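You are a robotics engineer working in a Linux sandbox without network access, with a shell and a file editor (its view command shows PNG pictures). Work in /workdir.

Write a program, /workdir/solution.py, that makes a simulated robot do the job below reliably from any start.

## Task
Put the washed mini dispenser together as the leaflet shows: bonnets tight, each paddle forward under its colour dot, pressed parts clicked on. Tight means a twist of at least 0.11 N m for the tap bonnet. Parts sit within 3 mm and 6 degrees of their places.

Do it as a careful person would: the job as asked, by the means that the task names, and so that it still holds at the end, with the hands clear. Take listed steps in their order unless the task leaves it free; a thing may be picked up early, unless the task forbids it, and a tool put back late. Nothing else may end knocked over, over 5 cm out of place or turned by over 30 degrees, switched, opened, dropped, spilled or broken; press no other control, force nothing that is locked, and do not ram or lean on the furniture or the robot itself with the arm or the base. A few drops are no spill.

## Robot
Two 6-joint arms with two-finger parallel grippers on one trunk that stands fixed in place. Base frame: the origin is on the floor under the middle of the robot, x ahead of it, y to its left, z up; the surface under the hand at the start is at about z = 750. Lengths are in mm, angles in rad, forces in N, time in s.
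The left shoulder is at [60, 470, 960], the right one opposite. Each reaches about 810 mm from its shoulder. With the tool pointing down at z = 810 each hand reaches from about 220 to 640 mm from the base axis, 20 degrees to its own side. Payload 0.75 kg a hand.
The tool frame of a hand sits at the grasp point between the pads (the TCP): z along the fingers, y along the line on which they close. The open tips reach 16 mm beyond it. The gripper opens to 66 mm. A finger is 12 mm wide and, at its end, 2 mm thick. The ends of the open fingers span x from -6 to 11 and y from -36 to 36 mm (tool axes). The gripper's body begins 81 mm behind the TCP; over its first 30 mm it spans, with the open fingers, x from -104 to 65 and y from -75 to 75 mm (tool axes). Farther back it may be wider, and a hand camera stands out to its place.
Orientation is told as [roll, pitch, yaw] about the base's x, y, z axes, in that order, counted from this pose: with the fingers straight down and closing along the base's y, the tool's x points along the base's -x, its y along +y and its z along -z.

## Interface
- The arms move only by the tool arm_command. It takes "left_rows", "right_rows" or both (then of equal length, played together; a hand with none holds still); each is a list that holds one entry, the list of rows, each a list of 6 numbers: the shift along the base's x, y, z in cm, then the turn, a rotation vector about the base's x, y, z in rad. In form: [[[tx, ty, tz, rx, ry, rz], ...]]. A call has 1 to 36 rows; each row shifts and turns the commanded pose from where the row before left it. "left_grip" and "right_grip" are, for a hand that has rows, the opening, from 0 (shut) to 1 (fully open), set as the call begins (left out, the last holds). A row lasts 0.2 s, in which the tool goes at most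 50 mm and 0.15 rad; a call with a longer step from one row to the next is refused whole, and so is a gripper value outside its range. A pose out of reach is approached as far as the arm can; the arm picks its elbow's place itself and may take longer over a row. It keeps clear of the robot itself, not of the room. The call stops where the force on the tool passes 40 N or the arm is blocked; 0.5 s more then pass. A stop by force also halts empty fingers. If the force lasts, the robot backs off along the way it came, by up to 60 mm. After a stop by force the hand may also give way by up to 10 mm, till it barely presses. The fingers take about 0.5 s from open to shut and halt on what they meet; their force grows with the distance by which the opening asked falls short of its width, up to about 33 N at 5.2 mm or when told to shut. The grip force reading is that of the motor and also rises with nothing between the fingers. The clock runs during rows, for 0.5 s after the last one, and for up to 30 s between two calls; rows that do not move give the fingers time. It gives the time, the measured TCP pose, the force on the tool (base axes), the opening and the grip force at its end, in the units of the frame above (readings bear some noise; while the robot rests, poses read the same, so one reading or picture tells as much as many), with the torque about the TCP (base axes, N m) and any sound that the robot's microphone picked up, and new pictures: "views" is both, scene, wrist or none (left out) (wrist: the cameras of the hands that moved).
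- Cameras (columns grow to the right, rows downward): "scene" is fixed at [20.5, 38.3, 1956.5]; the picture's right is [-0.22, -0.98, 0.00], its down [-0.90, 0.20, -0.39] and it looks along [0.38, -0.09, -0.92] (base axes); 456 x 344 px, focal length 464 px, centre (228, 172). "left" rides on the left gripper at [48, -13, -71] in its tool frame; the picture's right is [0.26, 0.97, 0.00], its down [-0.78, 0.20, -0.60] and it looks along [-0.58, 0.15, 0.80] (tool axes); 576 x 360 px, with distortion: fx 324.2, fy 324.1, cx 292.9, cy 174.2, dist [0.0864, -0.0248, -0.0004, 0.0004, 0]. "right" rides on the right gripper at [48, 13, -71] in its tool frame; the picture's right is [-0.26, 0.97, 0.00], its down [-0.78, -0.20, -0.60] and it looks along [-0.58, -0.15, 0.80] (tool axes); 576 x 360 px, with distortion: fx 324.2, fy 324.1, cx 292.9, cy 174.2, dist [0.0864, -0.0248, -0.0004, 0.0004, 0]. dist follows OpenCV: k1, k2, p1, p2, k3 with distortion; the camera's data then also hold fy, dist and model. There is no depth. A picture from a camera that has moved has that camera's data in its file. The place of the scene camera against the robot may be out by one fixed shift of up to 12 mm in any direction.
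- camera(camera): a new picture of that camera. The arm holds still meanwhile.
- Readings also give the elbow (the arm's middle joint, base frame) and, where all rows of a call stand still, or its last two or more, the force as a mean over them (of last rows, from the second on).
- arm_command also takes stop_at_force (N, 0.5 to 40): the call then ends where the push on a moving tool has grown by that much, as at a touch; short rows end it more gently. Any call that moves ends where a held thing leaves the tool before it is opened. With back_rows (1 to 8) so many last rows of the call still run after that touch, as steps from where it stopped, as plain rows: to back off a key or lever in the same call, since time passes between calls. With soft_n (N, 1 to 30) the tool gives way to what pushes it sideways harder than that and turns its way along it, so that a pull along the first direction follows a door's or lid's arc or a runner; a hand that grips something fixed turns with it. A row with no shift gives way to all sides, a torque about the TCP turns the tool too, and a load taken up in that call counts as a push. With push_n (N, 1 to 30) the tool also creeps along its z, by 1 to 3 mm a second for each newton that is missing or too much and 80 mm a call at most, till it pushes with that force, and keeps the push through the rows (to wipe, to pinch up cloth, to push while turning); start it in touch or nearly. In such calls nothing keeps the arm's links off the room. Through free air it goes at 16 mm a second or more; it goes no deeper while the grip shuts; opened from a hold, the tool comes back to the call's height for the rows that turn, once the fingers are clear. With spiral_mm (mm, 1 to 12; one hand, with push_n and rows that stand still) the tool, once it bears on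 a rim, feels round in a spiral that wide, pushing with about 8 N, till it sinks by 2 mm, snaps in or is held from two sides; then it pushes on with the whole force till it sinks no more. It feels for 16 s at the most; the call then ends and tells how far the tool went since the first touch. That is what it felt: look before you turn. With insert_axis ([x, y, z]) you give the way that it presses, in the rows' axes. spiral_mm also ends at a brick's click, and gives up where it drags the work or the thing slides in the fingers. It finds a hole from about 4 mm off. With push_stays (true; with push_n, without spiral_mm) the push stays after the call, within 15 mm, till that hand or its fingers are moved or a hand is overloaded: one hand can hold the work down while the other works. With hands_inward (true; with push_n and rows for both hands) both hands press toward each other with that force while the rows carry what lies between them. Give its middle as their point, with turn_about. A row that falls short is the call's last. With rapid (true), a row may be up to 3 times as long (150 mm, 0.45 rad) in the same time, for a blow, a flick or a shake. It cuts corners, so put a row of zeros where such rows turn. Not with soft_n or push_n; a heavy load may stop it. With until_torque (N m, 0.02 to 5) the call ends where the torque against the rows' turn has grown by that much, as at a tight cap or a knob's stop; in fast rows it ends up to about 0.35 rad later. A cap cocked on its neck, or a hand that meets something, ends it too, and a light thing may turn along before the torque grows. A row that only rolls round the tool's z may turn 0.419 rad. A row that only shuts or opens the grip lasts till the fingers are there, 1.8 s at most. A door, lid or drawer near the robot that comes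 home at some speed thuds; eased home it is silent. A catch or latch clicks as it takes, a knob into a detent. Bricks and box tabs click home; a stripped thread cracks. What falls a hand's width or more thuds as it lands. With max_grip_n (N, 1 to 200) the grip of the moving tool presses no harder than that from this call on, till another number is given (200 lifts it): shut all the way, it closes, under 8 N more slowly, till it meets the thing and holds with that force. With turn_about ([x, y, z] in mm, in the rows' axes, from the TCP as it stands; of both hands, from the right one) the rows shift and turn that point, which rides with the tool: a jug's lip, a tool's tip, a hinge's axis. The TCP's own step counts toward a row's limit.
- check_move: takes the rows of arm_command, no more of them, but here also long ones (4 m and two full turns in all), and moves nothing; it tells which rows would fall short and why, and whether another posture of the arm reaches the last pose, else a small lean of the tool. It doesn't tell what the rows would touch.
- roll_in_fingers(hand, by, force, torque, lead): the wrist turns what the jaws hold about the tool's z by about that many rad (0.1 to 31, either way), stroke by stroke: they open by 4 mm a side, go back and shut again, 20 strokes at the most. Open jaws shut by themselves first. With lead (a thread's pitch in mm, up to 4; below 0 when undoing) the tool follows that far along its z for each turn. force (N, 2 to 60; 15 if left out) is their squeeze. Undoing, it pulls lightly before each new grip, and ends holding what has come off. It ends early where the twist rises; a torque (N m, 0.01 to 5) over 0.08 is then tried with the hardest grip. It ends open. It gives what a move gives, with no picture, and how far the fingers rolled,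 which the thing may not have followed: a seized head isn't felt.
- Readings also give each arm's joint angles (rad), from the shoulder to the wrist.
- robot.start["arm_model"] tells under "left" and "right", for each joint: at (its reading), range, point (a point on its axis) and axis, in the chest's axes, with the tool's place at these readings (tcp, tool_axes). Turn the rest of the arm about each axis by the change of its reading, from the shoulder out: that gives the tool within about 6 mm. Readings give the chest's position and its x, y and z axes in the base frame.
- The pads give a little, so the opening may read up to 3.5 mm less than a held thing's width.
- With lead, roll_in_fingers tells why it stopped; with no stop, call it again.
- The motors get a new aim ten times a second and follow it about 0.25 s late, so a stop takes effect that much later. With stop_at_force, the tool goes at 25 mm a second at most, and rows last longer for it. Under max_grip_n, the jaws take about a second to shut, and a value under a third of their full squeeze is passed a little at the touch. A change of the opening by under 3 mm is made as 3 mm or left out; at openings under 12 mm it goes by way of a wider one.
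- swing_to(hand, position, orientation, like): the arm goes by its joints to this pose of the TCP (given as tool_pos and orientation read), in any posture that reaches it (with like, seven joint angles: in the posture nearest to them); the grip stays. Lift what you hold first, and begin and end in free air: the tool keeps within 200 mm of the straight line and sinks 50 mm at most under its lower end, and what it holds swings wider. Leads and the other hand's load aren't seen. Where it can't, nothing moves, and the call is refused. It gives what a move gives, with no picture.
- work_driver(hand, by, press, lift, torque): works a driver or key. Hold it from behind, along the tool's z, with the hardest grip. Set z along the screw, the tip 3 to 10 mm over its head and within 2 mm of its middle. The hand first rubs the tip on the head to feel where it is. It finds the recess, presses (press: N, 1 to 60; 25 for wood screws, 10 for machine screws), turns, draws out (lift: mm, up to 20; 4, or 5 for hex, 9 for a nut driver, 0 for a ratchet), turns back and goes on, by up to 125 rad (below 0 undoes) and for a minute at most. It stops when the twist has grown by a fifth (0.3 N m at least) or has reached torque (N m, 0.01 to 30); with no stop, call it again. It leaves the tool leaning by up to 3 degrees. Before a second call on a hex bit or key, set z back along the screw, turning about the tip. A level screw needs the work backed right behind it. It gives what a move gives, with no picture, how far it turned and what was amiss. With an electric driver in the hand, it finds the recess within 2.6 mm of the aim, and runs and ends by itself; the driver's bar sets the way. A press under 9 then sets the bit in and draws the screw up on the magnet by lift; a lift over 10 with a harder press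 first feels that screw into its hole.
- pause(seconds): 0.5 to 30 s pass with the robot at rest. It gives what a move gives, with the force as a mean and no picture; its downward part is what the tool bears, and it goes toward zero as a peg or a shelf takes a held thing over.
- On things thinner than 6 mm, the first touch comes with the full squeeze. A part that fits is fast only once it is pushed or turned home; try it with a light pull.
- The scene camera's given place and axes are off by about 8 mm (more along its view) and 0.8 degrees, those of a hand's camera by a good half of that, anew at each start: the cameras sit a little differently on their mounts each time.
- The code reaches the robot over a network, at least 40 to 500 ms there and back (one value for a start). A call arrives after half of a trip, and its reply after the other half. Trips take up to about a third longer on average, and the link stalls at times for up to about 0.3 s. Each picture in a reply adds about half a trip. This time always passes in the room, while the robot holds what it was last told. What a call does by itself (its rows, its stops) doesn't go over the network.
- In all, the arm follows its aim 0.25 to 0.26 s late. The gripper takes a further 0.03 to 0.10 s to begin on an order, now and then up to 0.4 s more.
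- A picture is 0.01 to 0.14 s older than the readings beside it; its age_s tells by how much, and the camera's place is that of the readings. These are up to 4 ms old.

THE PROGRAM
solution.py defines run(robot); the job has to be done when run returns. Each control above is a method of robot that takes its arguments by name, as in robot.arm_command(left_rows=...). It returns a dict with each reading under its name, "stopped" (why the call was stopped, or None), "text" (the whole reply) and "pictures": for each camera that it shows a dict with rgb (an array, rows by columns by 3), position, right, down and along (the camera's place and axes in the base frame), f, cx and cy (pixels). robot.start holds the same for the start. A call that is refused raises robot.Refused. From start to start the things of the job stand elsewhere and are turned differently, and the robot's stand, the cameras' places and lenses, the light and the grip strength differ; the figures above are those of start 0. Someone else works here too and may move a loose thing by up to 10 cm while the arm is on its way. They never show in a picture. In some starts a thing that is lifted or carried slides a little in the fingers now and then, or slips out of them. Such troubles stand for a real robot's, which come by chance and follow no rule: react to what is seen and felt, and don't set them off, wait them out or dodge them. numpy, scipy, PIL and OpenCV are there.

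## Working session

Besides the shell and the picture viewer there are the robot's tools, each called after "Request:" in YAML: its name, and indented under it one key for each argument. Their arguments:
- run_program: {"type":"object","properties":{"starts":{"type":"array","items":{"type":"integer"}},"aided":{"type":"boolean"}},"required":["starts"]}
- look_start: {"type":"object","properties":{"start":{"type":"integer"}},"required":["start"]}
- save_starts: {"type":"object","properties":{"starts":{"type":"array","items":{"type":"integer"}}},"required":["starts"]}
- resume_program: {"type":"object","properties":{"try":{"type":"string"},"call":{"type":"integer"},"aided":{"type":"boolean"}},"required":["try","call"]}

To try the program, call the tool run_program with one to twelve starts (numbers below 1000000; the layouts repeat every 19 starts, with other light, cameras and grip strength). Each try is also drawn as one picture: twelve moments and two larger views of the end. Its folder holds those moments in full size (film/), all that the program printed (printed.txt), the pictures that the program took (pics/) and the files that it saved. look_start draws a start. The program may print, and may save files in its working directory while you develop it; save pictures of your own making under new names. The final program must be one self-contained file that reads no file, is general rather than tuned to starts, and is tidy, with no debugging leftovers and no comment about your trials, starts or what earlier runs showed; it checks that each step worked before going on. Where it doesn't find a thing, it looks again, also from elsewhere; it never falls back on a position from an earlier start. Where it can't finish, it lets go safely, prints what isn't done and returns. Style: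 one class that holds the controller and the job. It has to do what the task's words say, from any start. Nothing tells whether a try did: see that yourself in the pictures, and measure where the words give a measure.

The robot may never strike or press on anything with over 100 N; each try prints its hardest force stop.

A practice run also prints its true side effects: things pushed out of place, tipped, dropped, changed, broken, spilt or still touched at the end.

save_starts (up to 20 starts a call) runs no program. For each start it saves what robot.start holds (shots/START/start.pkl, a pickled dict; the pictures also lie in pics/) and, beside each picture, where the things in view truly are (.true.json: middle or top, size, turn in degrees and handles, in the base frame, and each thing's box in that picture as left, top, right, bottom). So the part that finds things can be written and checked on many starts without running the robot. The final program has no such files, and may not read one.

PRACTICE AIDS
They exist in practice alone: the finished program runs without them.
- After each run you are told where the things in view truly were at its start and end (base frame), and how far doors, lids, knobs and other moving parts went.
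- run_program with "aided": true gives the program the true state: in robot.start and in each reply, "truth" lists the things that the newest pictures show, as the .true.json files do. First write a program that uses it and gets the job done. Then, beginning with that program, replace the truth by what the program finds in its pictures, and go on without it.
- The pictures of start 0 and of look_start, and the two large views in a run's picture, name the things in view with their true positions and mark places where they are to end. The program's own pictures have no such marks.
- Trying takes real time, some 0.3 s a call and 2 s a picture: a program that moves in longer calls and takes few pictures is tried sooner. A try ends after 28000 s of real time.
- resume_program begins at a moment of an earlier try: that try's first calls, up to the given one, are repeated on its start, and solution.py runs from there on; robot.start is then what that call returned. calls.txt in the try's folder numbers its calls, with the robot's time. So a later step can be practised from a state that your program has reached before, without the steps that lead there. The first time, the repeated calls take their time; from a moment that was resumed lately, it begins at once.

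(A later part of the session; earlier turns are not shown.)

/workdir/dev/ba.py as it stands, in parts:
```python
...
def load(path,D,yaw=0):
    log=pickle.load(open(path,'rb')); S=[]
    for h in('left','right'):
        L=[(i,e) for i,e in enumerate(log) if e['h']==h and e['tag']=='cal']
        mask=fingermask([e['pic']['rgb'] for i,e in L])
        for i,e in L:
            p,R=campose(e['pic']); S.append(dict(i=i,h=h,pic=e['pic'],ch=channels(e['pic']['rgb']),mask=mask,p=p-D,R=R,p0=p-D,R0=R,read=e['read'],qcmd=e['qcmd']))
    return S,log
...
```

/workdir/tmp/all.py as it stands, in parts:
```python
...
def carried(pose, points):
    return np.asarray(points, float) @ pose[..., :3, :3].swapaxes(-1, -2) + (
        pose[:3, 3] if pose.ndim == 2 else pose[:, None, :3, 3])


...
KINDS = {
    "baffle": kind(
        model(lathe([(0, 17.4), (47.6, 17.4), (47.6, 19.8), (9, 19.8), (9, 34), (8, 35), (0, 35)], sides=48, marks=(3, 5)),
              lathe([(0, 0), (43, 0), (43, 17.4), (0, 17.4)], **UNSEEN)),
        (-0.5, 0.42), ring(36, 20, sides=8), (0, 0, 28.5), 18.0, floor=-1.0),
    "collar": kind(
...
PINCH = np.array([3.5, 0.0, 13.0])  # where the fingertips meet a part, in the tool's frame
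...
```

```bash
cd /workdir && cat src/h_job.py
```

```text
    # ------------------------------------------------------------ fitting parts

    def place(self, seat, offset=(0, 0, 0)):
        """The pose of a part in its seat, or that far off it."""
        return self.where(seat.base) @ seat.pose @ frame(offset)

    def misfit(self, part, seat):
        """The step from a seat to the part, in the seat's frame; turns in which the part looks the same don't count."""
        pose = inv(self.place(seat)) @ self.where(part)
        period = 2 * np.pi / (part.kind.turns or 1000)
        return np.r_[pose[:3, 3], pose[:2, 2], (heading(pose[:2, 0]) + period / 2) % period - period / 2]

    def bring(self, arm, part, seat):
        """Holds the part just over where it enters its seat. If it has shifted in the fingers, the way is planned anew."""
        def joints(height):
            tool = self.tool_for(arm, part, self.place(seat, seat.entry - 3 * UP) @ spin)
            return self.above(arm, tool, self.foot(arm, part), height)

        def check():
            view = self.snap(arm)
            self.check_dispenser(view, seat.base)
            return self.inspect(view, part)

        for _ in range(4):
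            spin = self.best_spin(arm, part, self.place(seat, seat.stop))
            if spin is None or not (self.travel(arm, joints(28)) and check()):
                return False
            self.state_of('seen', arm, part, seat)
            if np.abs(joints(28) - arm.joints).max() > 0.15:
                continue
            self.follow(arm, [joints(14)], pace=5.0)
            self.steer(arm, self.foot(arm, part), self.place(seat, seat.entry + 5 * UP)[:3, 3])
            if not check():
                return False
            self.state_of('seen', arm, part, seat)
            if norm(self.misfit(part, seat)[3:5]) < 3.5 * DEG:
                break
        if norm(self.misfit(part, seat)[3:5]) > 7 * DEG:
            return False
        twist = self.misfit(part, seat)[5] / self.where(arm)[2, 2]
        if abs(twist) > 0.5 * DEG:
            self.follow(arm, [arm.joints - twist * np.eye(6)[5]], pace=3.0)
        off = self.settle(arm, self.foot(arm, part), self.place(seat, seat.entry + 3 * UP)[:3, 3])
        self.state_of('settled', arm, part, seat)
        return off < 2

    def lower(self, arm, part, seat, drop, force, aside=0):
        """Takes the held part that much farther down, pushing with that force if it meets something. Gives its height."""
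        offset = np.r_[seat.stop[:2], max(self.misfit(part, seat)[2] - drop, seat.stop[2])]
        self.steer(arm, self.foot(arm, part), self.place(seat, offset + aside)[:3, 3], -force * UP)
        self.state_of(f'lower {drop} {force} {aside}', arm, part, seat)
        return self.misfit(part, seat)[2] - seat.stop[2]

    def insert(self, arm, part, seat):
        """Takes the held part from its seat's entry to where the hand lets go. On the rim it feels round for the way in."""
        rim = 2.2 if part.name in ("bonnet", "grille") else max(3.5, 0.5 * (seat.entry - seat.stop)[2])
        force, height, asides = 0, self.misfit(part, seat)[2] - seat.stop[2], list(ring(3, 0, sides=6))
        while height > 2 and force < 8 and self.holds(arm, part):
            before, height = height, self.lower(arm, part, seat, 8, force)
            while force and asides and height > max(before - 1, rim):
                height = self.lower(arm, part, seat, 8, 2, asides.pop())
            force += 2.5 * (before - height < 2)
        return height < rim and self.holds(arm, part)

    def press(self, part, seat):
        """Presses a part down with the shut fingertips till it clicks, or is down and doesn't yield to the full force."""
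        arm = self.right
        top, height = carried(self.place(seat), part.shape.high * UP), max(self.misfit(part, seat)[2], 0)
        tool = self.best_tool(arm, top, HEEL, 0, part)
        if tool is None or not self.travel(arm, self.above(arm, tool, HEEL, height + 14), grip=0):
            return
        self.settle(arm, HEEL, top + (height + 4) * UP, within=1.5, tries=2)
        for force in PUSHES:
            if not self.fast:
                self.steer(arm, HEEL, top, -force * UP)
                self.state_of(f'press {force} {carried(self.where(arm), HEEL) - top}', arm)
        self.relax(arm)
        self.loosen(part, doubts(0.5, 5, 1, 0))
        self.follow(arm, [self.lifted(arm, arm.joints, HEEL, 30)], pace=10.0)
        if self.confirm(arm, part) and self.misfit(part, seat)[2] < 0.8:
            self.fast = True

    def push_in(self, part, seat):
        """Pushes the pan home with the shut fingertips."""
        arm, ahead, way = self.right, self.place(seat)[:3, 0], -self.misfit(part, seat)[0]
        tool = self.best_tool(arm, self.place(seat, (part.shape.low[0], 0, 13))[:3, 3], TOE, 0, part, -(way + 12) * ahead)
        if tool is None or not self.travel(arm, self.joints_for(arm, frame(-(way + 12) * ahead) @ tool), grip=0):
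            return
        for force in (2, 6):
            self.glide(arm, tool, force=force * ahead, pace=4.0)
            self.state_of(f'push in {force} {step_to(tool, self.where(arm)) * DG} {self.true("pan")} {self.true("mini disp")}', arm)
        short = min(step_to(tool, self.where(arm))[:3] @ ahead + 1, 0)
        self.put(part, seat.pose @ frame((short, 0, 0)), doubts(1.5, 0.5, 0.5, 1), seat.base)
        self.glide(arm, frame(-25 * ahead + 20 * UP) @ self.where(arm), pace=10.0)
        self.confirm(arm, part)

    def best_stroke(self, part, seat):
        """The arm, and the tool's poses in a bonnet's frame, for a long stroke with a well bent elbow and little lean."""
        choices, angles = [], np.arange(8, -9, -1) * STROKE_STEP
        for arm in (self.right, self.left):
            tree = self.obstacles(arm, but=part)
            for lean in LEANS:
                tools = np.array([frame(part.kind.hold) @ tool_axes(angle, lean) @ frame(-HUB) for angle in angles])
                able = self.merits(arm, self.place(seat) @ tools, part.kind.width + 10, tree) > -np.inf
                elbow = self.joints_for(arm, self.place(seat, seat.stop) @ tools)[:, 2]
                able &= elbow > BENT + 0.4 * lean
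                runs = np.cumsum(~able)
                able &= runs == np.bincount(runs, able).argmax()
                merit = min(able.sum(), 10) + able.sum() / 10 - 5 * lean - 10 * (1 - elbow[able].min(initial=1)) - (arm is self.left)
                choices.append((merit, arm, tools[able]))
        self.log('strokes', [(c[1].name[0], len(c[2]), round(float(c[0]), 1)) for c in choices])
        return max(choices, key=lambda choice: choice[0])[1:]

    def screw(self, part, seat):
        """Turns a bonnet down stroke by stroke, till it has gone its whole thread and has twice resisted the twist.

        The free strokes tell the wrist's own friction. The last strokes are short, as fingers that slip drag the dispenser.
        """
        def seen_height():
            height = self.misfit(part, seat)[2]
            return THREAD if height > THREAD - 0.5 else height - 1

        def tools():
            steps = np.clip((2 * np.pi * height / PITCH - 0.1) // STROKE_STEP, 3, len(stroke))
            return self.place(seat, max(height, 0) * UP) @ stroke[:int(steps) + 1]

        arm, stroke = self.best_stroke(part, seat)
        width, height, resisted, free = part.kind.width + 10, seen_height(), 0, [0.03]
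        if len(stroke) < 4 or not self.travel(arm, self.above(arm, tools()[0], HUB, 25), grip=width):
            return
        for count in range(50):
            if count % 4 == 0 or resisted or height < -1.5:
                view = self.snap(arm)
                self.check_dispenser(view, but=part)
                if not self.track(view, part, doubts(1, 4, 1, 0)):
                    break
                self.log('bonnet', self.misfit(part, seat) * DG)
                if seen_height() > max(height, 0) + 1:
                    height, resisted = seen_height(), 0
                self.fast = resisted > 1 or height < -1.5
                if self.fast:
                    break
                self.settle(arm, HUB, carried(tools()[0], HUB), within=1.5 if count else 1.0, tries=2)
            path = self.joints_for(arm, tools())
            turned = self.follow(arm, path, force=-3 * UP, grip=0, wait=4, rest=1, max_grip_n=SQUEEZE["bonnet"])
            twist = -self.where(arm)[:3, 2] @ self.reply[arm.name + "_torque"] - np.median(free)
            self.state_of(f'stroke {count} {height:.1f} twist {twist + np.median(free):.2f} off {carried(inv(self.place(seat)) @ self.where(arm), HUB)} {self.true("bonnet", self.place(seat)[:3, 3])} {self.true("mini disp")}', arm)
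            if not (turned and self.holds(arm, part)):
                break
            cocked = twist > 2 * TIGHT and height > THREAD / 2
            resisted += twist > TIGHT and height < 0.5
            if twist <= TIGHT and not resisted:
                free.append(twist + np.median(free))
            height -= (not cocked) * PITCH * (len(path) - 1) * STROKE_STEP / (2 * np.pi)
            self.loosen(self.dispenser, doubts(0.5, 0, 0, 0.2))
            self.put(part, seat.pose @ frame(max(height, 0) * UP), doubts(0.2, 1, 0.5, 0.1), seat.base)
            self.follow(arm, path[-2::-1], grip=0 if cocked else width, wait=2, rest=1)
        self.withdraw(arm, width)
        if not self.fast:
            self.look_over()
            self.confirm(self.right, part)

    def fetch(self, part, seat):
        """Gets a part into a hand. False if that failed, or if the part first had to be set down in better reach."""
        goal = self.place(seat, seat.stop)
        plan = self.best_plan(part, self.resting(part), goal)
        if part.parent is None and plan.merit < 0.5 and self.relay(part, goal, plan.merit):
            return False
        if plan.merit > -np.inf and self.take(part, plan):
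            return True
        self.free_hand(plan.arm)
        return False

    def set_in(self, part, seat):
        """Takes the held part into its seat, presses it if the fingers can follow it home, and lets go."""
        arm = part.parent
        for _ in range(2):
            if not self.bring(arm, part, seat):
                break
            if self.insert(arm, part, seat) or not self.holds(arm, part):
                self.fast = False
                for force in PUSHES if seat.way == "press" and not seat.stop[2] else ():
                    if self.holds(arm, part) and not self.fast:
                        self.lower(arm, part, seat, 3, force)
                self.release(arm, part, self.place(seat, seat.stop * (seat.way != "lay"))[2, 3], seat.base)
                return
            self.relax(arm)
        self.relax(arm)
        self.free_hand(arm)
        self.look_over()

    def entered(self, part, seat):
        """Whether a part stands in its seat's mouth, and only has to be made fast."""
        if part.parent is not seat.base or seat.way == "lay":
            return False
        misfit = self.misfit(part, seat)
        engaged = self.fast or (seat.way == "screw" and misfit[2] < THREAD / 2)
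        near = (np.abs(misfit[:5]) < [40 if seat.way == "slide" else 5, 5, 12, 0.15, 0.15]).all()
        return (engaged or near) and abs(misfit[5]) < ASKEW

    def seated(self, part, seat):
        """Whether a part shows in its seat. A click or a rising twist is needed where due, and vouches for the last millimetres."""
        if part.parent is not seat.base:
            return False
        misfit, due = self.misfit(part, seat), seat.way in ("press", "screw")
        self.log('misfit', part.name, misfit * DG, self.fast, self.true(part.name, self.where(part)[:3, 3]), self.true('mini disp'))
        slack = 2 if due or part.name == "spring" else 1
        return ((self.fast or not due) and norm(misfit[:3]) < 2.8 * slack
                and norm(misfit[3:5]) < 5 * slack * DEG and abs(misfit[5]) < ASKEW)

    def fit(self, seat):
        """Fits a part in its seat, trying anew after what goes wrong. False if that didn't work."""
        spares = [seat.part] if seat.part else [part for part in self.parts if part.name == seat.name and part not in self.fitted()]
        self.fast = seat.part is not None
        for _ in range(12):
            part = min(spares, key=lambda part: (part.anchor is None, part.parent is None))
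            if self.seated(part, seat):
                seat.part = part
                return True
            if part.anchor is None and not self.locate(part):
                break
            if self.entered(part, seat):
                {"press": self.press, "slide": self.push_in, "screw": self.screw}[seat.way](part, seat)
            elif part.parent in (self.left, self.right) or self.fetch(part, seat):
                self.set_in(part, seat)
        seat.part = None
        return False

    # ------------------------------------------------------------ the job

    def seats(self):
        """The leaflet's steps. entry is where a part first meets its seat, and stop where the hand lets go of it."""
        def seat(name, place, way, entry, stop=(0, 0, 0), base=self.dispenser):
            return Record(name=name, base=base, pose=frame(place), way=way, entry=np.array(entry), stop=np.array(stop), part=None)

        def at_taps(name, height, way, entry, stop=0):
            return [seat(name.format(colour), (*tap[:2], height), way, entry * UP, stop * UP) for colour, tap in TAPS.items()]

        collar, pan = self.parts[1], self.parts[4]
        return [seat("baffle", PEG - 14.5 * UP, "press", 15 * UP, 8 * UP), seat("collar", TANK - 39 * UP, "lay", 14 * UP),
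                seat("spike", 8 * UP, "press", 14 * UP, base=collar), seat("filter", BOSS - 8.8 * UP, "press", 10 * UP),
                seat("pan", (-89.2, 0, 8), "slide", (-26, 0, 10), (-26, 0, 0)), seat("grille", 18 * UP, "lay", 6 * UP, base=pan),
                *at_taps("plunger", 150, "lay", 17), *at_taps("spring", 164.3, "lay", 38, 8),
                *at_taps("bonnet", 158.8, "screw", 21, THREAD), *at_taps("{} paddle", 186.2, "press", 16)]

    def get_bearings(self):
        """Finds the dispenser and its parts, and learns the errors of arms and cameras on the way."""
        for arm in (self.left, self.right):
            self.calibrate_camera(arm)
        if not self.find_dispenser(self.right):
            return False
        for arm, parts in ((self.right, self.parts[4:]), (self.left, self.parts[:4])):
            self.calibrate(arm, VIEWS[arm.name])
            if arm is self.right:
                self.put(self.surroundings, frame(self.where(self.dispenser)[:3, 3]), doubts(0.1, 0.1, 0.01, 0.01))
            self.survey(arm, carried(self.where(self.surroundings), SPOTS[arm.name][:9]), parts)
        return True

    def draw_near(self):
        """Slides the dispenser toward the right arm where its tank is too far off."""
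        pose = self.where(self.dispenser)
        beyond = norm((carried(pose, TANK) - SHOULDER["right"] - self.state[self.right.index[6:9]])[:2]) - TANK_REACH
        self.log('beyond', beyond)
        if beyond > 15:
            self.shift(self.right, pose[:3, :3] @ [-0.96, -0.4, 0] * beyond)

    def slide_back(self):
        """Slides the dispenser back to near where it stood."""
        for _ in range(2):
            way = step_to(self.where(self.dispenser), self.where(self.surroundings))[:3] * [1, 1, 0]
            self.log('displaced', way)
            if norm(way) > 32:
                self.shift(self.right, way - 22 * unit(way))

    def recheck(self):
        """Looks whether the parts that a later touch can shift are still in their places, and puts them right."""
        self.look_over()
        return all(self.fit(seat) for seat in self.steps if seat.part and seat.name in PLAY)

    def do_step(self, seat):
        """One step of the leaflet. The dispenser goes back before the pan goes in."""
        if seat.name == "pan":
            self.slide_back()
        return self.fit(seat) and (seat.name not in ("grille", "blue paddle") or self.recheck())

    def work(self):
        """Does the job, takes the hands away, and gives the steps that aren't done."""
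        if self.get_bearings():
            self.checkpoint('surveyed')
            self.draw_near()
            all(self.do_step(seat) for seat in self.steps)
        for arm in (self.right, self.left):
            self.free_hand(arm)
            self.park(arm)
        return [seat for seat in self.steps if not seat.part]
```

```bash
cd /workdir && cat dev/devkit.py dev/xc.py dev/x10.py dev/mk.sh dev/xr.sh; ls; ls runs | tail -30; cat dev/ed.py
```

```text
import pickle, time, traceback, os
np.set_printoptions(linewidth=200, suppress=True, precision=2)
DG = np.array([1, 1, 1, 57.3, 57.3, 57.3])


class Loader(pickle.Unpickler):
    def persistent_load(s, i): return Record


class Counted:
    def __init__(s, robot):
        s.robot, s.start, s.Refused, s.n, s.calls, s.truth, s.owner = robot, robot.start, robot.Refused, 0, [], {}, None
        s.note(robot.start)

    def note(s, r):
        for t in r.get('truth') or []:
            L = s.truth.setdefault(t['name'], [])
            L[:] = [u for u in L if np.linalg.norm(np.subtract(u['centre'], t['centre'])) > 12 and t['name'] in ('tap spring', 'tap plunger', 'tap bonnet', 'parts tray')][-3:] + [t]

    def __getattr__(s, name):
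        f = getattr(s.robot, name)
        def g(**kw):
            t = time.time(); r = f(**kw); s.n += 1; s.note(r)
            s.calls.append(dict(n=s.n, name=name, kw=kw, real=time.time() - t, reply={k: v for k, v in r.items() if k != 'pictures'}))
            for l in r['text'].split('\n'):
                if s.owner and not l.startswith(('t:', 'left_', 'right_', 'chest', 'right joints', 'left joints', 'taken', 'stops so far')): s.owner.log('   >>', l[:300])
            return r
        return g


class Dev(Assembler):
    def __init__(s, robot):
        s.pics = []; s.tag = ''; s.t0 = time.time(); s.lines = open('dev.txt', 'w')
        super().__init__(Counted(robot))

    def log(s, *a):
        print(f"[{s.robot.n} {time.time()-s.t0:.0f}s]", *a, file=s.lines, flush=True)

    def take_view(s, arm, **k):
        v = super().take_view(arm, **k); picture = s.reply['pictures'][arm.name]; v.no = len(s.pics)
        s.pics.append(dict(tag=s.tag, h=arm.name, pic=picture, n=s.robot.n, width=arm.width, joints=arm.joints, cam=s.where(arm.camera), tool=s.where(arm), fits=[],
                           things={i: s.where(t) for i, t in enumerate(s.things) if t.anchor is not None}, truth=s.robot.calls[-1]['reply'].get('truth') if s.robot.calls else None))
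        return v

    def observe(s, view, thing, *a, **k):
        ok = super().observe(view, thing, *a, **k); f = s.last_fit; name = getattr(thing, 'name', 'fingers')
        s.log('pic', view.no, view.arm.name, name, 'OK' if ok else 'NO', f and f"share {f.share:.2f} n {f.count} surprise {f.surprise:.1f} step {f.step*DG}")
        s.pics[view.no]['fits'].append((name, bool(ok), inv(s.where(view.arm.camera)) @ s.where(thing)))
        s.pics[view.no]['cam'] = s.where(view.arm.camera); s.pics[view.no]['tool'] = s.where(view.arm)
        return ok

    def state_of(s, tag, arm, part=None, goal=None):
        r = s.reply
        s.log(tag, 'F', np.array(r[arm.name + '_contact_force']), 'w', arm.width, 'q3 %.2f' % arm.joints[2], 'lag', ((arm.aim - command(arm.joints)) * 1e3).round(),
              *(['part', (s.misfit(part, goal) if isinstance(goal, Record) else step_to(goal, s.where(part))) * DG] if part else []), 'Tz', r[arm.name + '_torque'][2], s.true(part.name, s.where(part)[:3, 3]) if part else '', '')

    def true(s, name, near=None):
        L = [t for t in s.reply.get('truth') or [] if name in t['name']]
        if near is not None: L = sorted(L, key=lambda t: norm(t['centre'] - near))[:1]
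        return ' '.join(f"<{t['centre']} yaw {t.get('yaw')} tilt {t.get('tilt')} z {t.get('foot_top_z')}>" for t in L)

    def checkpoint(s, name):
        d = {k: v for k, v in vars(s).items() if k not in ('robot', 'pics', 'lines', 't0', 'last_fit')}
        pickle.dump(d, open(f'cp_{s.robot.n}.pkl', 'wb')); s.log('CHECKPOINT', name, s.robot.n)

    def do_step(s, seat):
        k = [q is seat for q in s.steps].index(True); s.tag = seat.name; s.log('STEP', k, s.tag)
        ok = super().do_step(seat)
        if ok: s.checkpoint(f'done {k} {s.tag}')
        else: s.log('FAILED', k); print('FAILED', k, s.tag)
        return ok

    def dump(s):
        pickle.dump(dict(pics=s.pics, calls=s.robot.calls, start=s.robot.start), open('log.pkl', 'wb'))


def run(robot):
    if globals().get('RESUME'):
        j = Dev.__new__(Dev); j.pics = []; j.fast = False; j.t0 = time.time(); j.lines = open('dev.txt', 'w'); j.robot = Counted(robot)
        vars(j).update(Loader(open('/workdir/runs/' + RESUME + '.pkl', 'rb')).load()); j.robot.n = int(RESUME.split('_')[-1])
        for p in j.parts: p.kind = KINDS[p.name]; p.shape = p.kind.pinched if p.parent in (j.left, j.right) else p.kind.shape
        j.dispenser.shape = dispenser_model()
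    else:
        j = Dev(robot)
    j.robot.owner = j
    try:
        experiment(j)
    except Exception:
        traceback.print_exc(); j.log(traceback.format_exc())
    j.dump(); print('calls', j.robot.n, 'pics', len(j.pics), 'real', round(time.time() - j.t0))
def steps_from(j, first, last=14):
    if all(j.do_step(seat) for seat in j.steps[first:last]): j.log('FINISHED')
    j.park(j.right); j.snap(j.right)

def experiment(j):
    left = j.work(); j.log('LEFT' if left else 'FINISHED', [s.name for s in left]); print('left', [s.name for s in left])
#!/bin/bash
cd /workdir; cat src/[a-y]_*.py dev/devkit.py dev/xc.py dev/$1.py > solution.py; python3 -c "import solution"
#!/bin/bash
# xr.sh RUN/cp_N firststep [last] : build a resume experiment
cd /workdir; cat > dev/x11.py <<F

RESUME = '$1'
def experiment(j):
    steps_from(j, $2, ${3:-14})
F
dev/mk.sh x11
dev
pics
runs
shots
solution.py
src
src_ctx10
src_ctx11_before
src_ctx3
src_ctx4
src_ctx6
src_ctx7
src_ctx8
src_ctx9
src_r033
src_r036
start0
tmp
032_start103
032_start104
032_start105
032_start106
032_start107
034_start108
034_start110
034_start111
034_start112
034_start114
034_start115
034_start116
034_start117
034_start119
034_start120
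034_start122
034_start126
035_start117
036_start133
036_start136
036_start137
036_start140
036_start141
036_start142
036_start143
036_start144
036_start147
036_start148
036_start149
036_start151
def edit(f,*pairs):
    f='/workdir/'+f; s=open(f).read()
    for a,b in pairs:
        assert a in s,(f,a)
        s=s.replace(a,b)
    open(f,'w').write(s)
def between(f,a,b,new):
    f='/workdir/'+f; s=open(f).read(); i=s.index(a); k=s.index(b,i) if b else len(s)
    open(f,'w').write(s[:i]+new+s[k:])
```

```bash
cd /workdir && cat dev/tilt.py dev/low.py dev/slide.py; ls runs
```

```text
# true tilt of parts while a hand holds them, call by call (relative jumps over 5 deg are marked)
import pickle,sys,numpy as np
from scipy.spatial.transform import Rotation as R
W={'baffle':18,'collar':19.6,'spike':17.1,'filter':20,'pan':2.8,'grille':7.4,'plunger':6,'spring':13,'bonnet':33,'paddle':17.8}
names=sys.argv[1].split(',')
for run in sys.argv[2:]:
    log=pickle.load(open(f'/workdir/runs/{run}/log.pkl','rb')); out=[]; last=None
    for c in log['calls']:
        r=c['reply']; h='left' if 'left_rows' in c['kw'] else 'right'
        for t in r.get('truth') or []:
            n=[k for k in names if k in t['name']]
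            if n and abs(r[h+'_gripper_width']-W[n[0]])<3.5 and np.linalg.norm(np.subtract(t['centre'],r[h+'_tool_pos']))<60:
                rows=np.array(c['kw'][h+'_rows'][0]); 
                if len(rows)>9:
                    P=np.cumsum(rows[:,:3]*10,0); P+=np.array(r[h+'_tool_pos'])-P[-1]
                    out.append(f"{c['n']}{h[0]}:{t.get('tilt',0) or 0}(x{P[:,0].min():.0f},z{P[:,2].max():.0f})")
    print(run[-3:],' '.join(out))
# per insertion: number of lowering calls, largest true tilt, settled offset
import re,sys
name=sys.argv[1]
for run in sys.argv[2:]:
    txt=open(f'/workdir/runs/{run}/dev.txt').read(); out=[]
    for p in re.split(r'(?=\[\d+ \d+s\] STEP \d+)',txt)[1:]:
        if name not in p.split('\n')[0]: continue
        for q in p.split('] settled')[1:]:
            L=[l for l in q.split('\n') if '] lower' in l]
            t=[int(m[1]) for l in L for m in [re.search(r'tilt (\d+)',l)] if m]
            out.append(f"{len(L)}/{sum('[' in l.split(' F ')[0].split('lower')[1] for l in L)}:{max(t,default=0)}")
        out.append('|')
    print(run[-3:],' '.join(out),end='   ')
print()
# in-hand slides: the hold point of a held part in the tool frame, picture by picture
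exec(open('/workdir/dev/load.py').read())
for run in sys.argv[1:]:
    log=pickle.load(open(f'/workdir/runs/{run}/log.pkl','rb')); out=[]; prev=None
    for i,p in enumerate(log['pics']):
        fits=[(n,ok,T) for n,ok,T in p['fits'] if n in KINDS and ok and abs(p['width']-KINDS[n].width)<4.5]
        for n,ok,T in fits[-1:]:
            rel=inv(p['tool'])@p['cam']@T; h=carried(rel,KINDS[n].hold)-PINCH
            if norm(h)<25:
                down=-p['tool'][2,:3]@h
                if prev and prev[0]==n and p['n']-prev[1]<12: out[-1].append(round(float(down),1))
                else: out.append([n[:4],p['n'],round(float(down),1)])
                prev=(n,p['n'])
    print(run[-3:],' '.join(f"{o[0]}{o[1]}{o[2:]}".replace(' ','') for o in out if max(np.abs(o[2:]))>1.9 or np.ptp(o[2:])>1.2))
002_start1
003_start0
004_start0
005_start0
005_start11
006_start6
007_start6
008_start0
009_start0
010_start0
011_start0
012_start0
013_start0
013_start3
014_start0
014_start3
015_start0
015_start3
016_start0
017_start0
018_start0
019_start0
020_start0
020_start3
021_start0
021_start3
021_start6
022_start3
023_start3
024_start3
025_start3
026_start3
027_start3
028_start3
029_start3
030_start3
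031_start3
032_start100
032_start101
032_start102
032_start103
032_start104
032_start105
032_start106
032_start107
034_start108
034_start110
034_start111
034_start112
034_start114
034_start115
034_start116
034_start117
034_start119
034_start120
034_start122
034_start126
035_start117
036_start133
036_start136
036_start137
036_start140
036_start141
036_start142
036_start143
036_start144
036_start147
036_start148
036_start149
036_start151
```

```bash
cd /workdir && cat dev/load.py dev/st.sh
```

```text
import sys,glob,pickle,time,os
os.environ.setdefault('OMP_NUM_THREADS','1')
sys.path.insert(0,'/workdir/dev')
SRC=''.join(open(f).read() for f in sorted(glob.glob('/workdir/src/[a-y]_*.py')))
open('/workdir/tmp/all.py','w').write(SRC)
exec(compile(SRC,'/workdir/tmp/all.py','exec'))
np.set_printoptions(linewidth=200,suppress=True,precision=2)
DG=np.array([1,1,1,57.3,57.3,57.3])
def overlay(view,items,box=None,scale=2,rot=True,gain=True,dots=True):
    """items: (shape, pose in camera, blockers)"""
    im=view.rgb.copy()
    if box is None: box=(0,0,576,360)
    x0,y0,x1,y1=[int(v) for v in box]; x0=max(x0,0);y0=max(y0,0)
    im=im[y0:y1,x0:x1]
    if gain: im=255*np.clip(im/np.percentile(im,99.7),0,1)**0.85
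    fr=view.free[y0:y1,x0:x1]; im[(fr==0)&(cv2.dilate(fr,np.ones((3,3)))>0)]=(255,160,0)
    im=cv2.resize(im.astype(np.uint8),None,fx=scale,fy=scale,interpolation=cv2.INTER_CUBIC)
    for sh,T,bl in items:
        P,_=outline(view,sh,T,bl,count=900,spacing=max(7/scale,1.2))
        for u in project(view,P): cv2.circle(im,np.int32(((u-[x0,y0]+.5)*scale-.5)*16),13,(255,0,255),-1,cv2.LINE_AA,4)
    return np.ascontiguousarray(im[::-1,::-1]) if rot else im
def zoom(view,sh,T,bl=(),size=380,pad=1.25,show=True):
    u=project(view,carried(T,sh.points)); c=(u.min(0)+u.max(0))/2; h=max((u.max(0)-u.min(0)).max()/2*pad,14)
    return overlay(view,[(sh,T,bl)] if show else [],(*(c-h),*(c+h)),size/(2*h))
def tile(L,cols,out='/workdir/tmp/a.png',labels=None):
    h=max(i.shape[0] for i in L); w=max(i.shape[1] for i in L)
    S=np.zeros(((len(L)+cols-1)//cols*h,cols*w,3),np.uint8)
    for i,im in enumerate(L):
        S[i//cols*h:i//cols*h+im.shape[0],i%cols*w:i%cols*w+im.shape[1]]=im
        if labels: cv2.putText(S,str(labels[i]),(i%cols*w+4,i//cols*h+16),0,0.5,(255,255,0),1)
    cv2.imwrite(out,S[...,::-1])
#!/bin/bash
# st.sh RUN step [exclude] : one step's log, compact
sed -n "/STEP $2 /,/STEP $(($2+1)) /p" /workdir/runs/$1/dev.txt | sed 's/  */ /g; s/\[ /[/g; s/ \]/]/g; s/ [0-9]*s\]/]/; s/\.0\b//g; s/ tilt 0 z \[[0-9, ]*\]//g; s/ surprise / s/' | grep -v "${3:-dispenser OK\|route\|NO None\|spot }" | cut -c1-${4:-210}
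```

```bash
cd /workdir && cat > dev/spr.py <<'E'
# in-hand estimates of a part against the truth, picture by picture
exec(open('/workdir/dev/load.py').read())
name=sys.argv[1]
for run in sys.argv[2:]:
    log=pickle.load(open(f'/workdir/runs/{run}/log.pkl','rb')); out=[]
    for i,p in enumerate(log['pics']):
        if p['tag']!=name or not -4.5<p['width']-KINDS[name].width<2.5: continue
        held=[T for k,T in p['things'].items() if k>1 and norm(carried(inv(p['tool'])@T,KINDS[name].hold)-PINCH)<15]
        if not held: continue
        fits=[T for n,ok,T in p['fits'] if n==name and ok]
        nf=len([1 for n,ok,T in p['fits'] if n==name])
        T0=held[0]
        tr=sorted([t for t in p['truth'] or [] if name in t['name']],key=lambda t:norm(t['centre']-T0[:3,3]))[:1]
        h0=carried(inv(p['tool'])@T0,KINDS[name].hold)-PINCH
        out.append(f"{i}:{np.degrees(np.arccos(min(T0[2,2],1))):.0f}/{tr[0].get('tilt') if tr else '?'}({h0[0]:.1f},{h0[2]:.1f})x{nf}")
    print(run[-3:],' '.join(out))
E
python3 dev/spr.py spring $(ls runs | grep '^03[46]_')
```

```text
108 81:2/1(-1.7,-0.2)x3 82:3/3(-0.8,-1.4)x3 83:1/3(-0.2,-2.4)x3 86:2/1(0.4,-0.9)x3 87:4/4(0.6,-2.0)x2 88:2/4(0.9,-1.4)x2
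110 
111 
112 83:1/2(-0.4,-1.3)x3 84:3/6(-0.7,-0.7)x3 85:1/2(-0.4,-0.8)x3 88:1/1(0.3,0.3)x3 89:3/4(0.1,0.5)x4 90:1/3(0.2,0.3)x4 93:11/5(0.4,-2.1)x3 94:3/10(1.8,-0.5)x3 95:1/13(1.8,-1.0)x3
114 80:3/1(-0.1,0.3)x1 81:3/2(0.2,0.9)x3 82:1/4(-0.2,0.9)x3 83:3/3(0.6,2.0)x3 84:1/2(-0.3,1.1)x1 87:2/1(0.6,0.9)x1 88:3/5(0.0,0.7)x2 89:1/4(0.0,0.3)x2
115 76:2/1(0.3,-0.3)x3 77:3/3(-0.0,-0.6)x3 78:1/2(0.3,0.0)x3 81:2/1(0.5,-1.1)x3 82:3/2(0.8,-0.6)x2 83:1/2(0.6,-0.9)x2
116 97:2/1(0.3,-1.1)x3 98:3/3(0.3,-2.2)x3 99:0/4(0.1,0.7)x3 102:2/1(0.7,-0.4)x3 103:3/2(1.1,-1.3)x3 104:1/2(1.1,-0.2)x3
117 87:1/1(-0.2,-0.1)x1 88:3/3(-1.0,-1.3)x3 89:0/0(-0.8,-1.0)x3 92:2/1(-0.6,0.2)x1 93:3/3(-1.5,-0.3)x3 94:1/3(-0.9,-0.3)x1
119 
120 88:1/2(-0.5,-0.6)x3 89:3/3(-0.6,-0.9)x3 90:1/1(-0.9,-0.9)x3 93:2/2(0.5,0.3)x3 94:3/3(-1.3,1.0)x3 95:1/1(-1.1,1.3)x3
122 94:1/1(0.2,-0.1)x3 95:3/3(0.6,-0.3)x3 96:1/13(1.3,0.8)x3 99:3/2(-1.2,-0.1)x3 100:3/4(-1.0,1.4)x4 101:1/3(-0.4,1.8)x2
126 86:2/1(-1.0,-1.5)x3 87:3/3(0.1,-2.8)x3 88:1/3(0.5,-2.2)x3 89:2/5(1.3,-5.3)x1 90:0/6(2.0,-5.1)x1 93:3/1(-0.9,-1.0)x3 94:3/2(-0.7,0.1)x4 95:1/3(-0.8,-1.5)x1
133 84:2/1(-0.3,-0.4)x3 85:3/1(-0.1,-0.1)x3 86:1/1(0.2,0.7)x3 89:2/1(-0.8,-1.0)x3 90:3/4(-2.0,-0.4)x2 91:1/3(-2.1,-0.9)x4
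136 75:1/1(-0.8,-0.8)x1 76:3/2(-1.7,-0.1)x3 77:1/3(-1.5,-0.9)x3 80:1/1(0.3,-1.7)x1 81:3/3(-0.0,-1.8)x1 82:1/3(0.3,-2.1)x1
137 81:2/0(0.7,-0.2)x3 82:3/5(1.8,0.8)x1 83:1/2(1.3,-0.3)x1 86:9/3(0.5,-2.1)x3 87:3/2(1.6,0.4)x3 88:1/4(1.5,0.6)x3 91:10/4(0.2,-0.7)x3 92:3/3(1.7,0.6)x1 93:0/5(1.7,0.7)x3 96:4/1(-0.5,-0.7)x3 97:3/5(-0.1,0.9)x4 98:1/4(-0.1,0.5)x4
140 80:2/1(-0.7,-0.6)x1 81:3/1(0.2,0.7)x3 82:1/2(0.1,-0.5)x3 85:2/1(-0.4,-0.2)x3 86:4/3(-1.3,-0.0)x2 87:1/3(-0.5,-0.0)x3
141 108:2/1(0.1,-0.5)x3 109:3/1(-1.0,-0.5)x3 110:2/15(-2.0,1.1)x3 111:1/14(-1.4,1.6)x3 115:1/1(-0.4,0.1)x3 116:3/1(0.7,0.9)x3 117:1/2(0.7,0.7)x3
142 
143 
144 88:2/1(-0.7,-0.6)x1 89:3/5(-0.8,0.1)x3 90:1/4(-0.9,-1.1)x3 94:3/1(-0.9,-0.8)x3 95:3/4(-0.7,-1.1)x3 96:1/3(-0.9,-0.8)x1 101:7/2(-0.6,-0.3)x3 102:4/5(0.0,1.6)x4 103:1/9(-0.5,1.4)x3
147 78:4/2(0.3,-0.7)x3 79:3/2(-1.1,-1.1)x3 80:1/4(-1.2,0.1)x3 83:2/2(-0.2,0.8)x1 84:3/3(-0.6,0.5)x4 85:0/3(-0.4,0.6)x4
148 
149 
151 84:2/1(-0.7,-0.5)x3 85:3/2(-0.2,-1.0)x3 86:1/3(1.8,-3.6)x3 89:1/1(-0.8,0.1)x1 90:3/3(-0.9,-0.4)x4 91:1/0(-0.8,-0.7)x3
```

```bash
cd /workdir && for r in 036_start137 036_start141 034_start122 034_start126 036_start151; do echo == $r; dev/st.sh $r 8 'dispenser\|route\|NO None\|spot \|plan\|merit\|plunger\|bonnet\|paddle\|collar\|spike\|filter\|pan \|grille' 150 | grep 'pic ' | cut -c1-130; done
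```

```text
== 036_start137
[314] pic 80 right spring OK share 0.89 n 54 s1.1 step [-0.6 -0.44 -0.11 -0.18 0.02 -0.]
[321] pic 81 right spring OK share 0.80 n 54 s1.4 step [-0.21 -1.14 -0.31 0.37 -0.55 -0.46]
[321] pic 81 right spring OK share 0.87 n 53 s0.9 step [-0.25 -1.32 0.2 0.76 -0.54 -0.4]
[321] pic 81 right spring OK share 0.80 n 54 s1.8 step [-0.55 -2.49 2.12 8.57 -3.98 -3.85]
[323] pic 82 right spring OK share 0.90 n 52 s1.4 step [0.11 0.32 -0.64 -0.16 0.04 0.3]
[326] pic 83 right spring OK share 0.94 n 53 s0.9 step [0.04 0.09 -0.16 -0.5 -0.07 0.19]
[335] pic 84 right spring NO share 0.63 n 46 s1.7 step [-0.33 -0.14 0.38 -1.64 -0.01 -0.11]
[335] pic 84 right spring OK share 0.77 n 47 s2.3 step [-0.36 -0.2 1.24 -3.34 0.12 -0.08]
[335] pic 84 right spring OK share 0.91 n 47 s2 step [0.05 3.37 -5.86 -6.27 -0.13 -0.49]
[337] pic 85 right spring OK share 0.75 n 48 s1.4 step [-0.57 -0.83 -0.11 -0.16 0.01 -0.02]
[337] pic 85 right spring OK share 0.81 n 48 s0.6 step [-0.6 -0.68 -0.61 -0.2 -0.03 -0.06]
[337] pic 85 right spring OK share 0.79 n 48 s0.3 step [-0.58 -0.64 -0.74 -0.17 0.01 -0.01]
[343] pic 86 right spring OK share 0.92 n 53 s4 step [0.68 -2.64 1.07 0.93 0.42 0.52]
[343] pic 86 right spring OK share 0.85 n 53 s2.9 step [0.5 -3.05 2.71 1.88 -0.17 0.19]
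[343] pic 86 right spring OK share 0.87 n 54 s1.5 step [0.64 -3.17 2.53 2.42 -0.24 0.9]
[345] pic 87 right spring OK share 0.85 n 55 s1.5 step [0.08 -0.21 0.51 0.46 0.21 0.17]
[345] pic 87 right spring OK share 0.89 n 55 s1.6 step [0.08 -0.43 1.01 1.26 -0.14 0.25]
[345] pic 87 right spring OK share 0.89 n 54 s1 step [0.1 -0.58 1.53 1.76 0.5 -0.12]
[348] pic 88 right spring OK share 0.82 n 55 s0.8 step [0.04 -0.11 0.21 -0.08 0.01 0.07]
[348] pic 88 right spring OK share 0.89 n 54 s0.9 step [0.04 -0.24 0.53 0.57 -0.3 0.03]
[348] pic 88 right spring OK share 0.93 n 55 s1.2 step [-0.36 -0.27 2. -0.1 -1.56 -1.38]
[359] pic 89 right spring NO share 0.68 n 47 s0.8 step [-0.36 0.35 0.1 -0.4 -0.38 -0.38]
[359] pic 89 right spring OK share 0.75 n 48 s2.8 step [-0.23 1.09 -1.76 -3.92 -0.09 -0.22]
[359] pic 89 right spring OK share 0.85 n 47 s1.9 step [-0.26 2.89 -4.8 -6.17 -0.39 -0.58]
[361] pic 90 right spring OK share 0.78 n 49 s1.8 step [0.13 -0.81 -0.83 -0.26 -0.13 -0.18]
[361] pic 90 right spring OK share 0.78 n 50 s0.7 step [0.15 -0.67 -1.3 -0.23 -0.07 -0.11]
[361] pic 90 right spring OK share 0.78 n 50 s0.4 step [0.16 -0.65 -1.33 -0.21 -0.05 -0.08]
[367] pic 91 right spring OK share 0.89 n 54 s2.7 step [0.38 -2.11 0.11 -0.4 0.11 0.14]
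[367] pic 91 right spring OK share 0.92 n 52 s1.8 step [0.3 -2.21 1.03 -0.57 -0.02 -0.19]
[367] pic 91 right spring OK share 0.87 n 54 s1.2 step [0.4 -2.2 0.73 -0.5 0.6 0.05]
[369] pic 92 right spring OK share 0.96 n 53 s0.9 step [0.05 -0.04 0.29 0.02 0.06 0.01]
[372] pic 93 right spring OK share 0.87 n 53 s0.5 step [-0.01 -0.09 0.17 0.1 -0.09 -0.04]
[372] pic 93 right spring OK share 0.93 n 55 s1.1 step [-0.07 -0.21 0.58 0.44 -0.45 -0.53]
[372] pic 93 right spring OK share 0.95 n 55 s0.7 step [-0.12 -0.31 0.92 0.79 -0.45 -1.32]
[388] pic 94 right spring OK share 0.72 n 47 s2.1 step [-0.14 0.44 -0.32 0.05 -1.54 -1.39]
[388] pic 94 right spring NO share 0.67 n 39 s2.9 step [3.15 -3.22 -1.91 -1.3 -1.1 -1.12]
[388] pic 94 right spring NO share 0.62 n 48 s2.3 step [4.45 -0.33 -8.2 -3.96 3.29 2.65]
== 036_start141
[377] pic 107 right spring OK share 0.77 n 52 s3 step [0.54 -1.87 -0.49 0.32 -0.09 -0.18]
[377] pic 107 right spring OK share 0.82 n 51 s2 step [-0.08 -1.67 -4.46 -0.18 -0.02 -0.14]
[377] pic 107 right spring OK share 0.81 n 52 s1 step [0.19 -1.29 -3.34 -0.38 -0.1 -0.42]
[384] pic 108 right spring OK share 0.65 n 57 s2.2 step [1.07 0.31 0.86 -1.13 -0.06 -0.6]
[384] pic 108 right spring OK share 0.71 n 52 s2.3 step [1.13 1.08 1.64 -4.24 1.3 2.2]
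[384] pic 108 right spring OK share 0.76 n 59 s2.3 step [0.9 -1.91 -1.98 13.05 -0.89 -0.23]
[386] pic 109 right spring OK share 0.60 n 57 s1.2 step [-0.06 0.16 0.15 -0.44 0.08 -0.07]
[386] pic 109 right spring OK share 0.63 n 57 s1.5 step [-0.02 0.93 -0.95 3.32 -0.9 -0.83]
[386] pic 109 right spring OK share 0.78 n 58 s2.3 step [-1.39 -0.6 -1.34 13.68 -4.29 -5.94]
[388] pic 110 right spring OK share 0.70 n 57 s0.8 step [-0.03 0.04 0.02 -0.75 -0.97 -0.31]
[388] pic 110 right spring OK share 0.76 n 58 s2.8 step [0.06 -0.23 2.47 -7.13 -0.22 0.27]
[388] pic 110 right spring OK share 0.69 n 59 s2.1 step [0.54 -0.6 4.74 -9.78 4.75 2.79]
[391] pic 111 right spring OK share 0.68 n 57 s0.7 step [-0.03 -0.03 0.05 -0.54 -0.53 -0.1]
[391] pic 111 right spring OK share 0.71 n 58 s0.7 step [-0.07 0.03 0.12 -1.29 -0.18 -0.25]
[391] pic 111 right spring OK share 0.78 n 58 s1.2 step [0.15 -0.39 2.95 -6.89 0.09 0.36]
[405] pic 112 right spring NO share 0.08 n 26 s2.2 step [2.68 -0.37 -0.15 -0.02 -0.06 -0.3]
[405] pic 112 right spring NO share 0.67 n 36 s4.8 step [-9.05 0.05 -1.92 -0.42 0.23 0.64]
[405] pic 112 right spring NO share 0.67 n 48 s3 step [-12.61 2.03 -5.62 -4.87 1.19 0.53]
[407] pic 113 right spring OK share 0.65 n 23 s3.9 step [-2.62 -3.28 -1.83 -0.66 0.11 0.14]
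[407] pic 113 right spring OK share 0.81 n 21 s2.9 step [-2.53 -4.47 -1.54 -0.7 0.12 0.18]
[407] pic 113 right spring OK share 0.71 n 21 s1.1 step [-2.9 -4.79 -0.29 0.4 -0.69 -0.93]
== 034_start122
[365] pic 93 right spring OK share 0.78 n 51 s2.1 step [0.54 -0.86 -1.11 0.26 -0.1 -0.19]
[365] pic 93 right spring OK share 0.85 n 48 s1.8 step [0.55 -1.65 -4.05 -0.14 0.07 0.12]
[365] pic 93 right spring OK share 0.88 n 48 s0.7 step [0.56 -1.57 -4.29 -0.11 0.06 0.12]
[365] pic 93 right spring OK share 0.83 n 66 s1.2 step [0.19 -0.41 -0.25 0.24 0.04 0.3]
[372] pic 94 right spring OK share 0.83 n 46 s0.9 step [0.14 -0.67 -0.27 0.07 -0.28 -0.25]
[372] pic 94 right spring OK share 0.80 n 46 s0.8 step [0.13 -0.71 -0.12 0.19 -0.5 -0.6]
[372] pic 94 right spring OK share 0.80 n 45 s2 step [0.24 -0.87 4.39 -2.49 0.16 -0.42]
[375] pic 95 right spring OK share 0.72 n 46 s2.2 step [-0.24 -0.54 0.16 0.12 -0.32 -0.54]
[375] pic 95 right spring OK share 0.78 n 45 s1.6 step [-0.42 -0.52 -0.78 4.03 -0.99 -1.25]
[375] pic 95 right spring OK share 0.91 n 45 s1.3 step [-0.53 -0.71 -2.24 11.94 -2.46 -1.61]
[378] pic 96 right spring OK share 0.78 n 45 s0.7 step [0.02 -0.05 0.06 -0.43 -0.37 -0.09]
[378] pic 96 right spring OK share 0.82 n 45 s0.5 step [0.05 -0.07 0.24 -0.76 -0.31 -0.09]
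[378] pic 96 right spring OK share 0.83 n 46 s0.4 step [0.06 -0.12 0.36 -0.62 -0.16 -0.24]
[388] pic 97 right spring OK share 0.86 n 44 s0.9 step [-0.27 0.38 -0.93 -0.22 0.06 0.04]
[388] pic 97 right spring OK share 0.93 n 44 s0.8 step [-0.21 0.61 -1.23 -0.53 0.11 0.06]
[388] pic 97 right spring OK share 0.87 n 46 s0.9 step [-0.32 0.47 -1.54 3.41 -0.68 -0.35]
== 034_start126
[350] pic 85 right spring OK share 0.91 n 58 s1.7 step [0.09 -1.04 -0.41 -0.73 -0.08 -0.61]
[357] pic 86 right spring OK share 0.91 n 46 s2.8 step [-0.25 -0.24 -1.16 -2.6 -0.11 -1.78]
[357] pic 86 right spring OK share 0.95 n 42 s2.4 step [-0.12 0.02 -1.33 -4.21 1. 0.02]
[357] pic 86 right spring OK share 0.91 n 43 s1.5 step [-0.09 0.11 -1.64 -4.47 1.39 0.2]
[359] pic 87 right spring OK share 0.87 n 45 s1.1 step [-0.07 -0. -0.01 -0.61 0.14 -0.2]
[359] pic 87 right spring OK share 0.84 n 44 s1.8 step [0.01 0.13 -0.69 0.65 0.26 0.98]
[359] pic 87 right spring OK share 0.85 n 47 s1.6 step [0.89 0.13 2.62 -3.8 0.39 1.55]
[362] pic 88 right spring OK share 0.78 n 45 s0.5 step [-0.03 0.02 -0.02 -0.06 0.06 -0.21]
[362] pic 88 right spring OK share 0.85 n 46 s1.2 step [-0.01 -0.4 0.9 -0.57 0.14 -0.2]
[362] pic 88 right spring OK share 0.98 n 43 s1.7 step [0.05 0.93 -2.02 -2.9 0.18 -0.46]
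[364] pic 89 right spring OK share 0.98 n 43 s0.6 step [0.02 0.04 -0.15 -0.07 0.07 -0.15]
[367] pic 90 right spring OK share 0.96 n 45 s0.3 step [-0.02 -0.01 -0.07 -0.01 0.07 -0.06]
[385] pic 91 right spring OK share 0.91 n 57 s2 step [0.16 -0.15 -2.34 -0.01 0.18 0.33]
[385] pic 91 right spring OK share 0.89 n 57 s2 step [0.34 0.43 -3.51 -0.58 0.34 0.38]
[385] pic 91 right spring OK share 0.92 n 59 s1.1 step [0.54 1.29 -5.19 -1.31 0.26 -0.06]
== 036_start151
[322] pic 83 right spring OK share 0.86 n 58 s1.1 step [-0.09 -0.64 -0.29 0.04 -0.11 -0.2]
[322] pic 83 right spring OK share 0.88 n 58 s0.9 step [-0.06 -0.59 -0.39 -0. -0.15 -0.26]
[322] pic 83 right spring OK share 0.86 n 58 s0.7 step [-0.09 -0.53 -0.58 -0.02 -0.12 -0.21]
[329] pic 84 right spring OK share 0.81 n 48 s2.3 step [0.12 -0.01 0.02 -2.15 -1.03 -2.18]
[329] pic 84 right spring OK share 0.89 n 46 s3.5 step [-0.22 -1.11 3.36 1.06 -1.5 -2.73]
[329] pic 84 right spring OK share 0.84 n 44 s1.7 step [0.2 1.46 0.3 -8.6 -0.92 -1.68]
[331] pic 85 right spring OK share 0.62 n 47 s1.5 step [0.07 0.4 -0.41 -1.02 0.19 -0.04]
[331] pic 85 right spring OK share 0.78 n 46 s3.8 step [-0.53 0.54 -2.24 -0.85 -0.4 -0.83]
[331] pic 85 right spring OK share 0.86 n 44 s2 step [-0.48 0.62 -3.4 -1.21 -0.14 0.21]
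[334] pic 86 right spring OK share 0.84 n 44 s0.4 step [-0.04 -0.03 0.03 -0.14 -0.32 0.05]
[334] pic 86 right spring OK share 0.88 n 43 s0.3 step [-0.06 -0.01 0.05 -0.27 -0.14 -0.2]
[334] pic 86 right spring OK share 0.87 n 45 s0.4 step [-0.07 -0.02 0.22 -0.23 -0.11 0.25]
[343] pic 87 right spring OK share 0.87 n 55 s1.7 step [0.21 -0.45 -1.7 0.78 0.24 0.47]
[343] pic 87 right spring OK share 0.91 n 56 s1.5 step [0.24 -0.1 -2.51 0.75 0.19 0.41]
[343] pic 87 right spring OK share 0.88 n 56 s0.6 step [0.28 0.08 -2.98 0.66 0.29 0.52]
```

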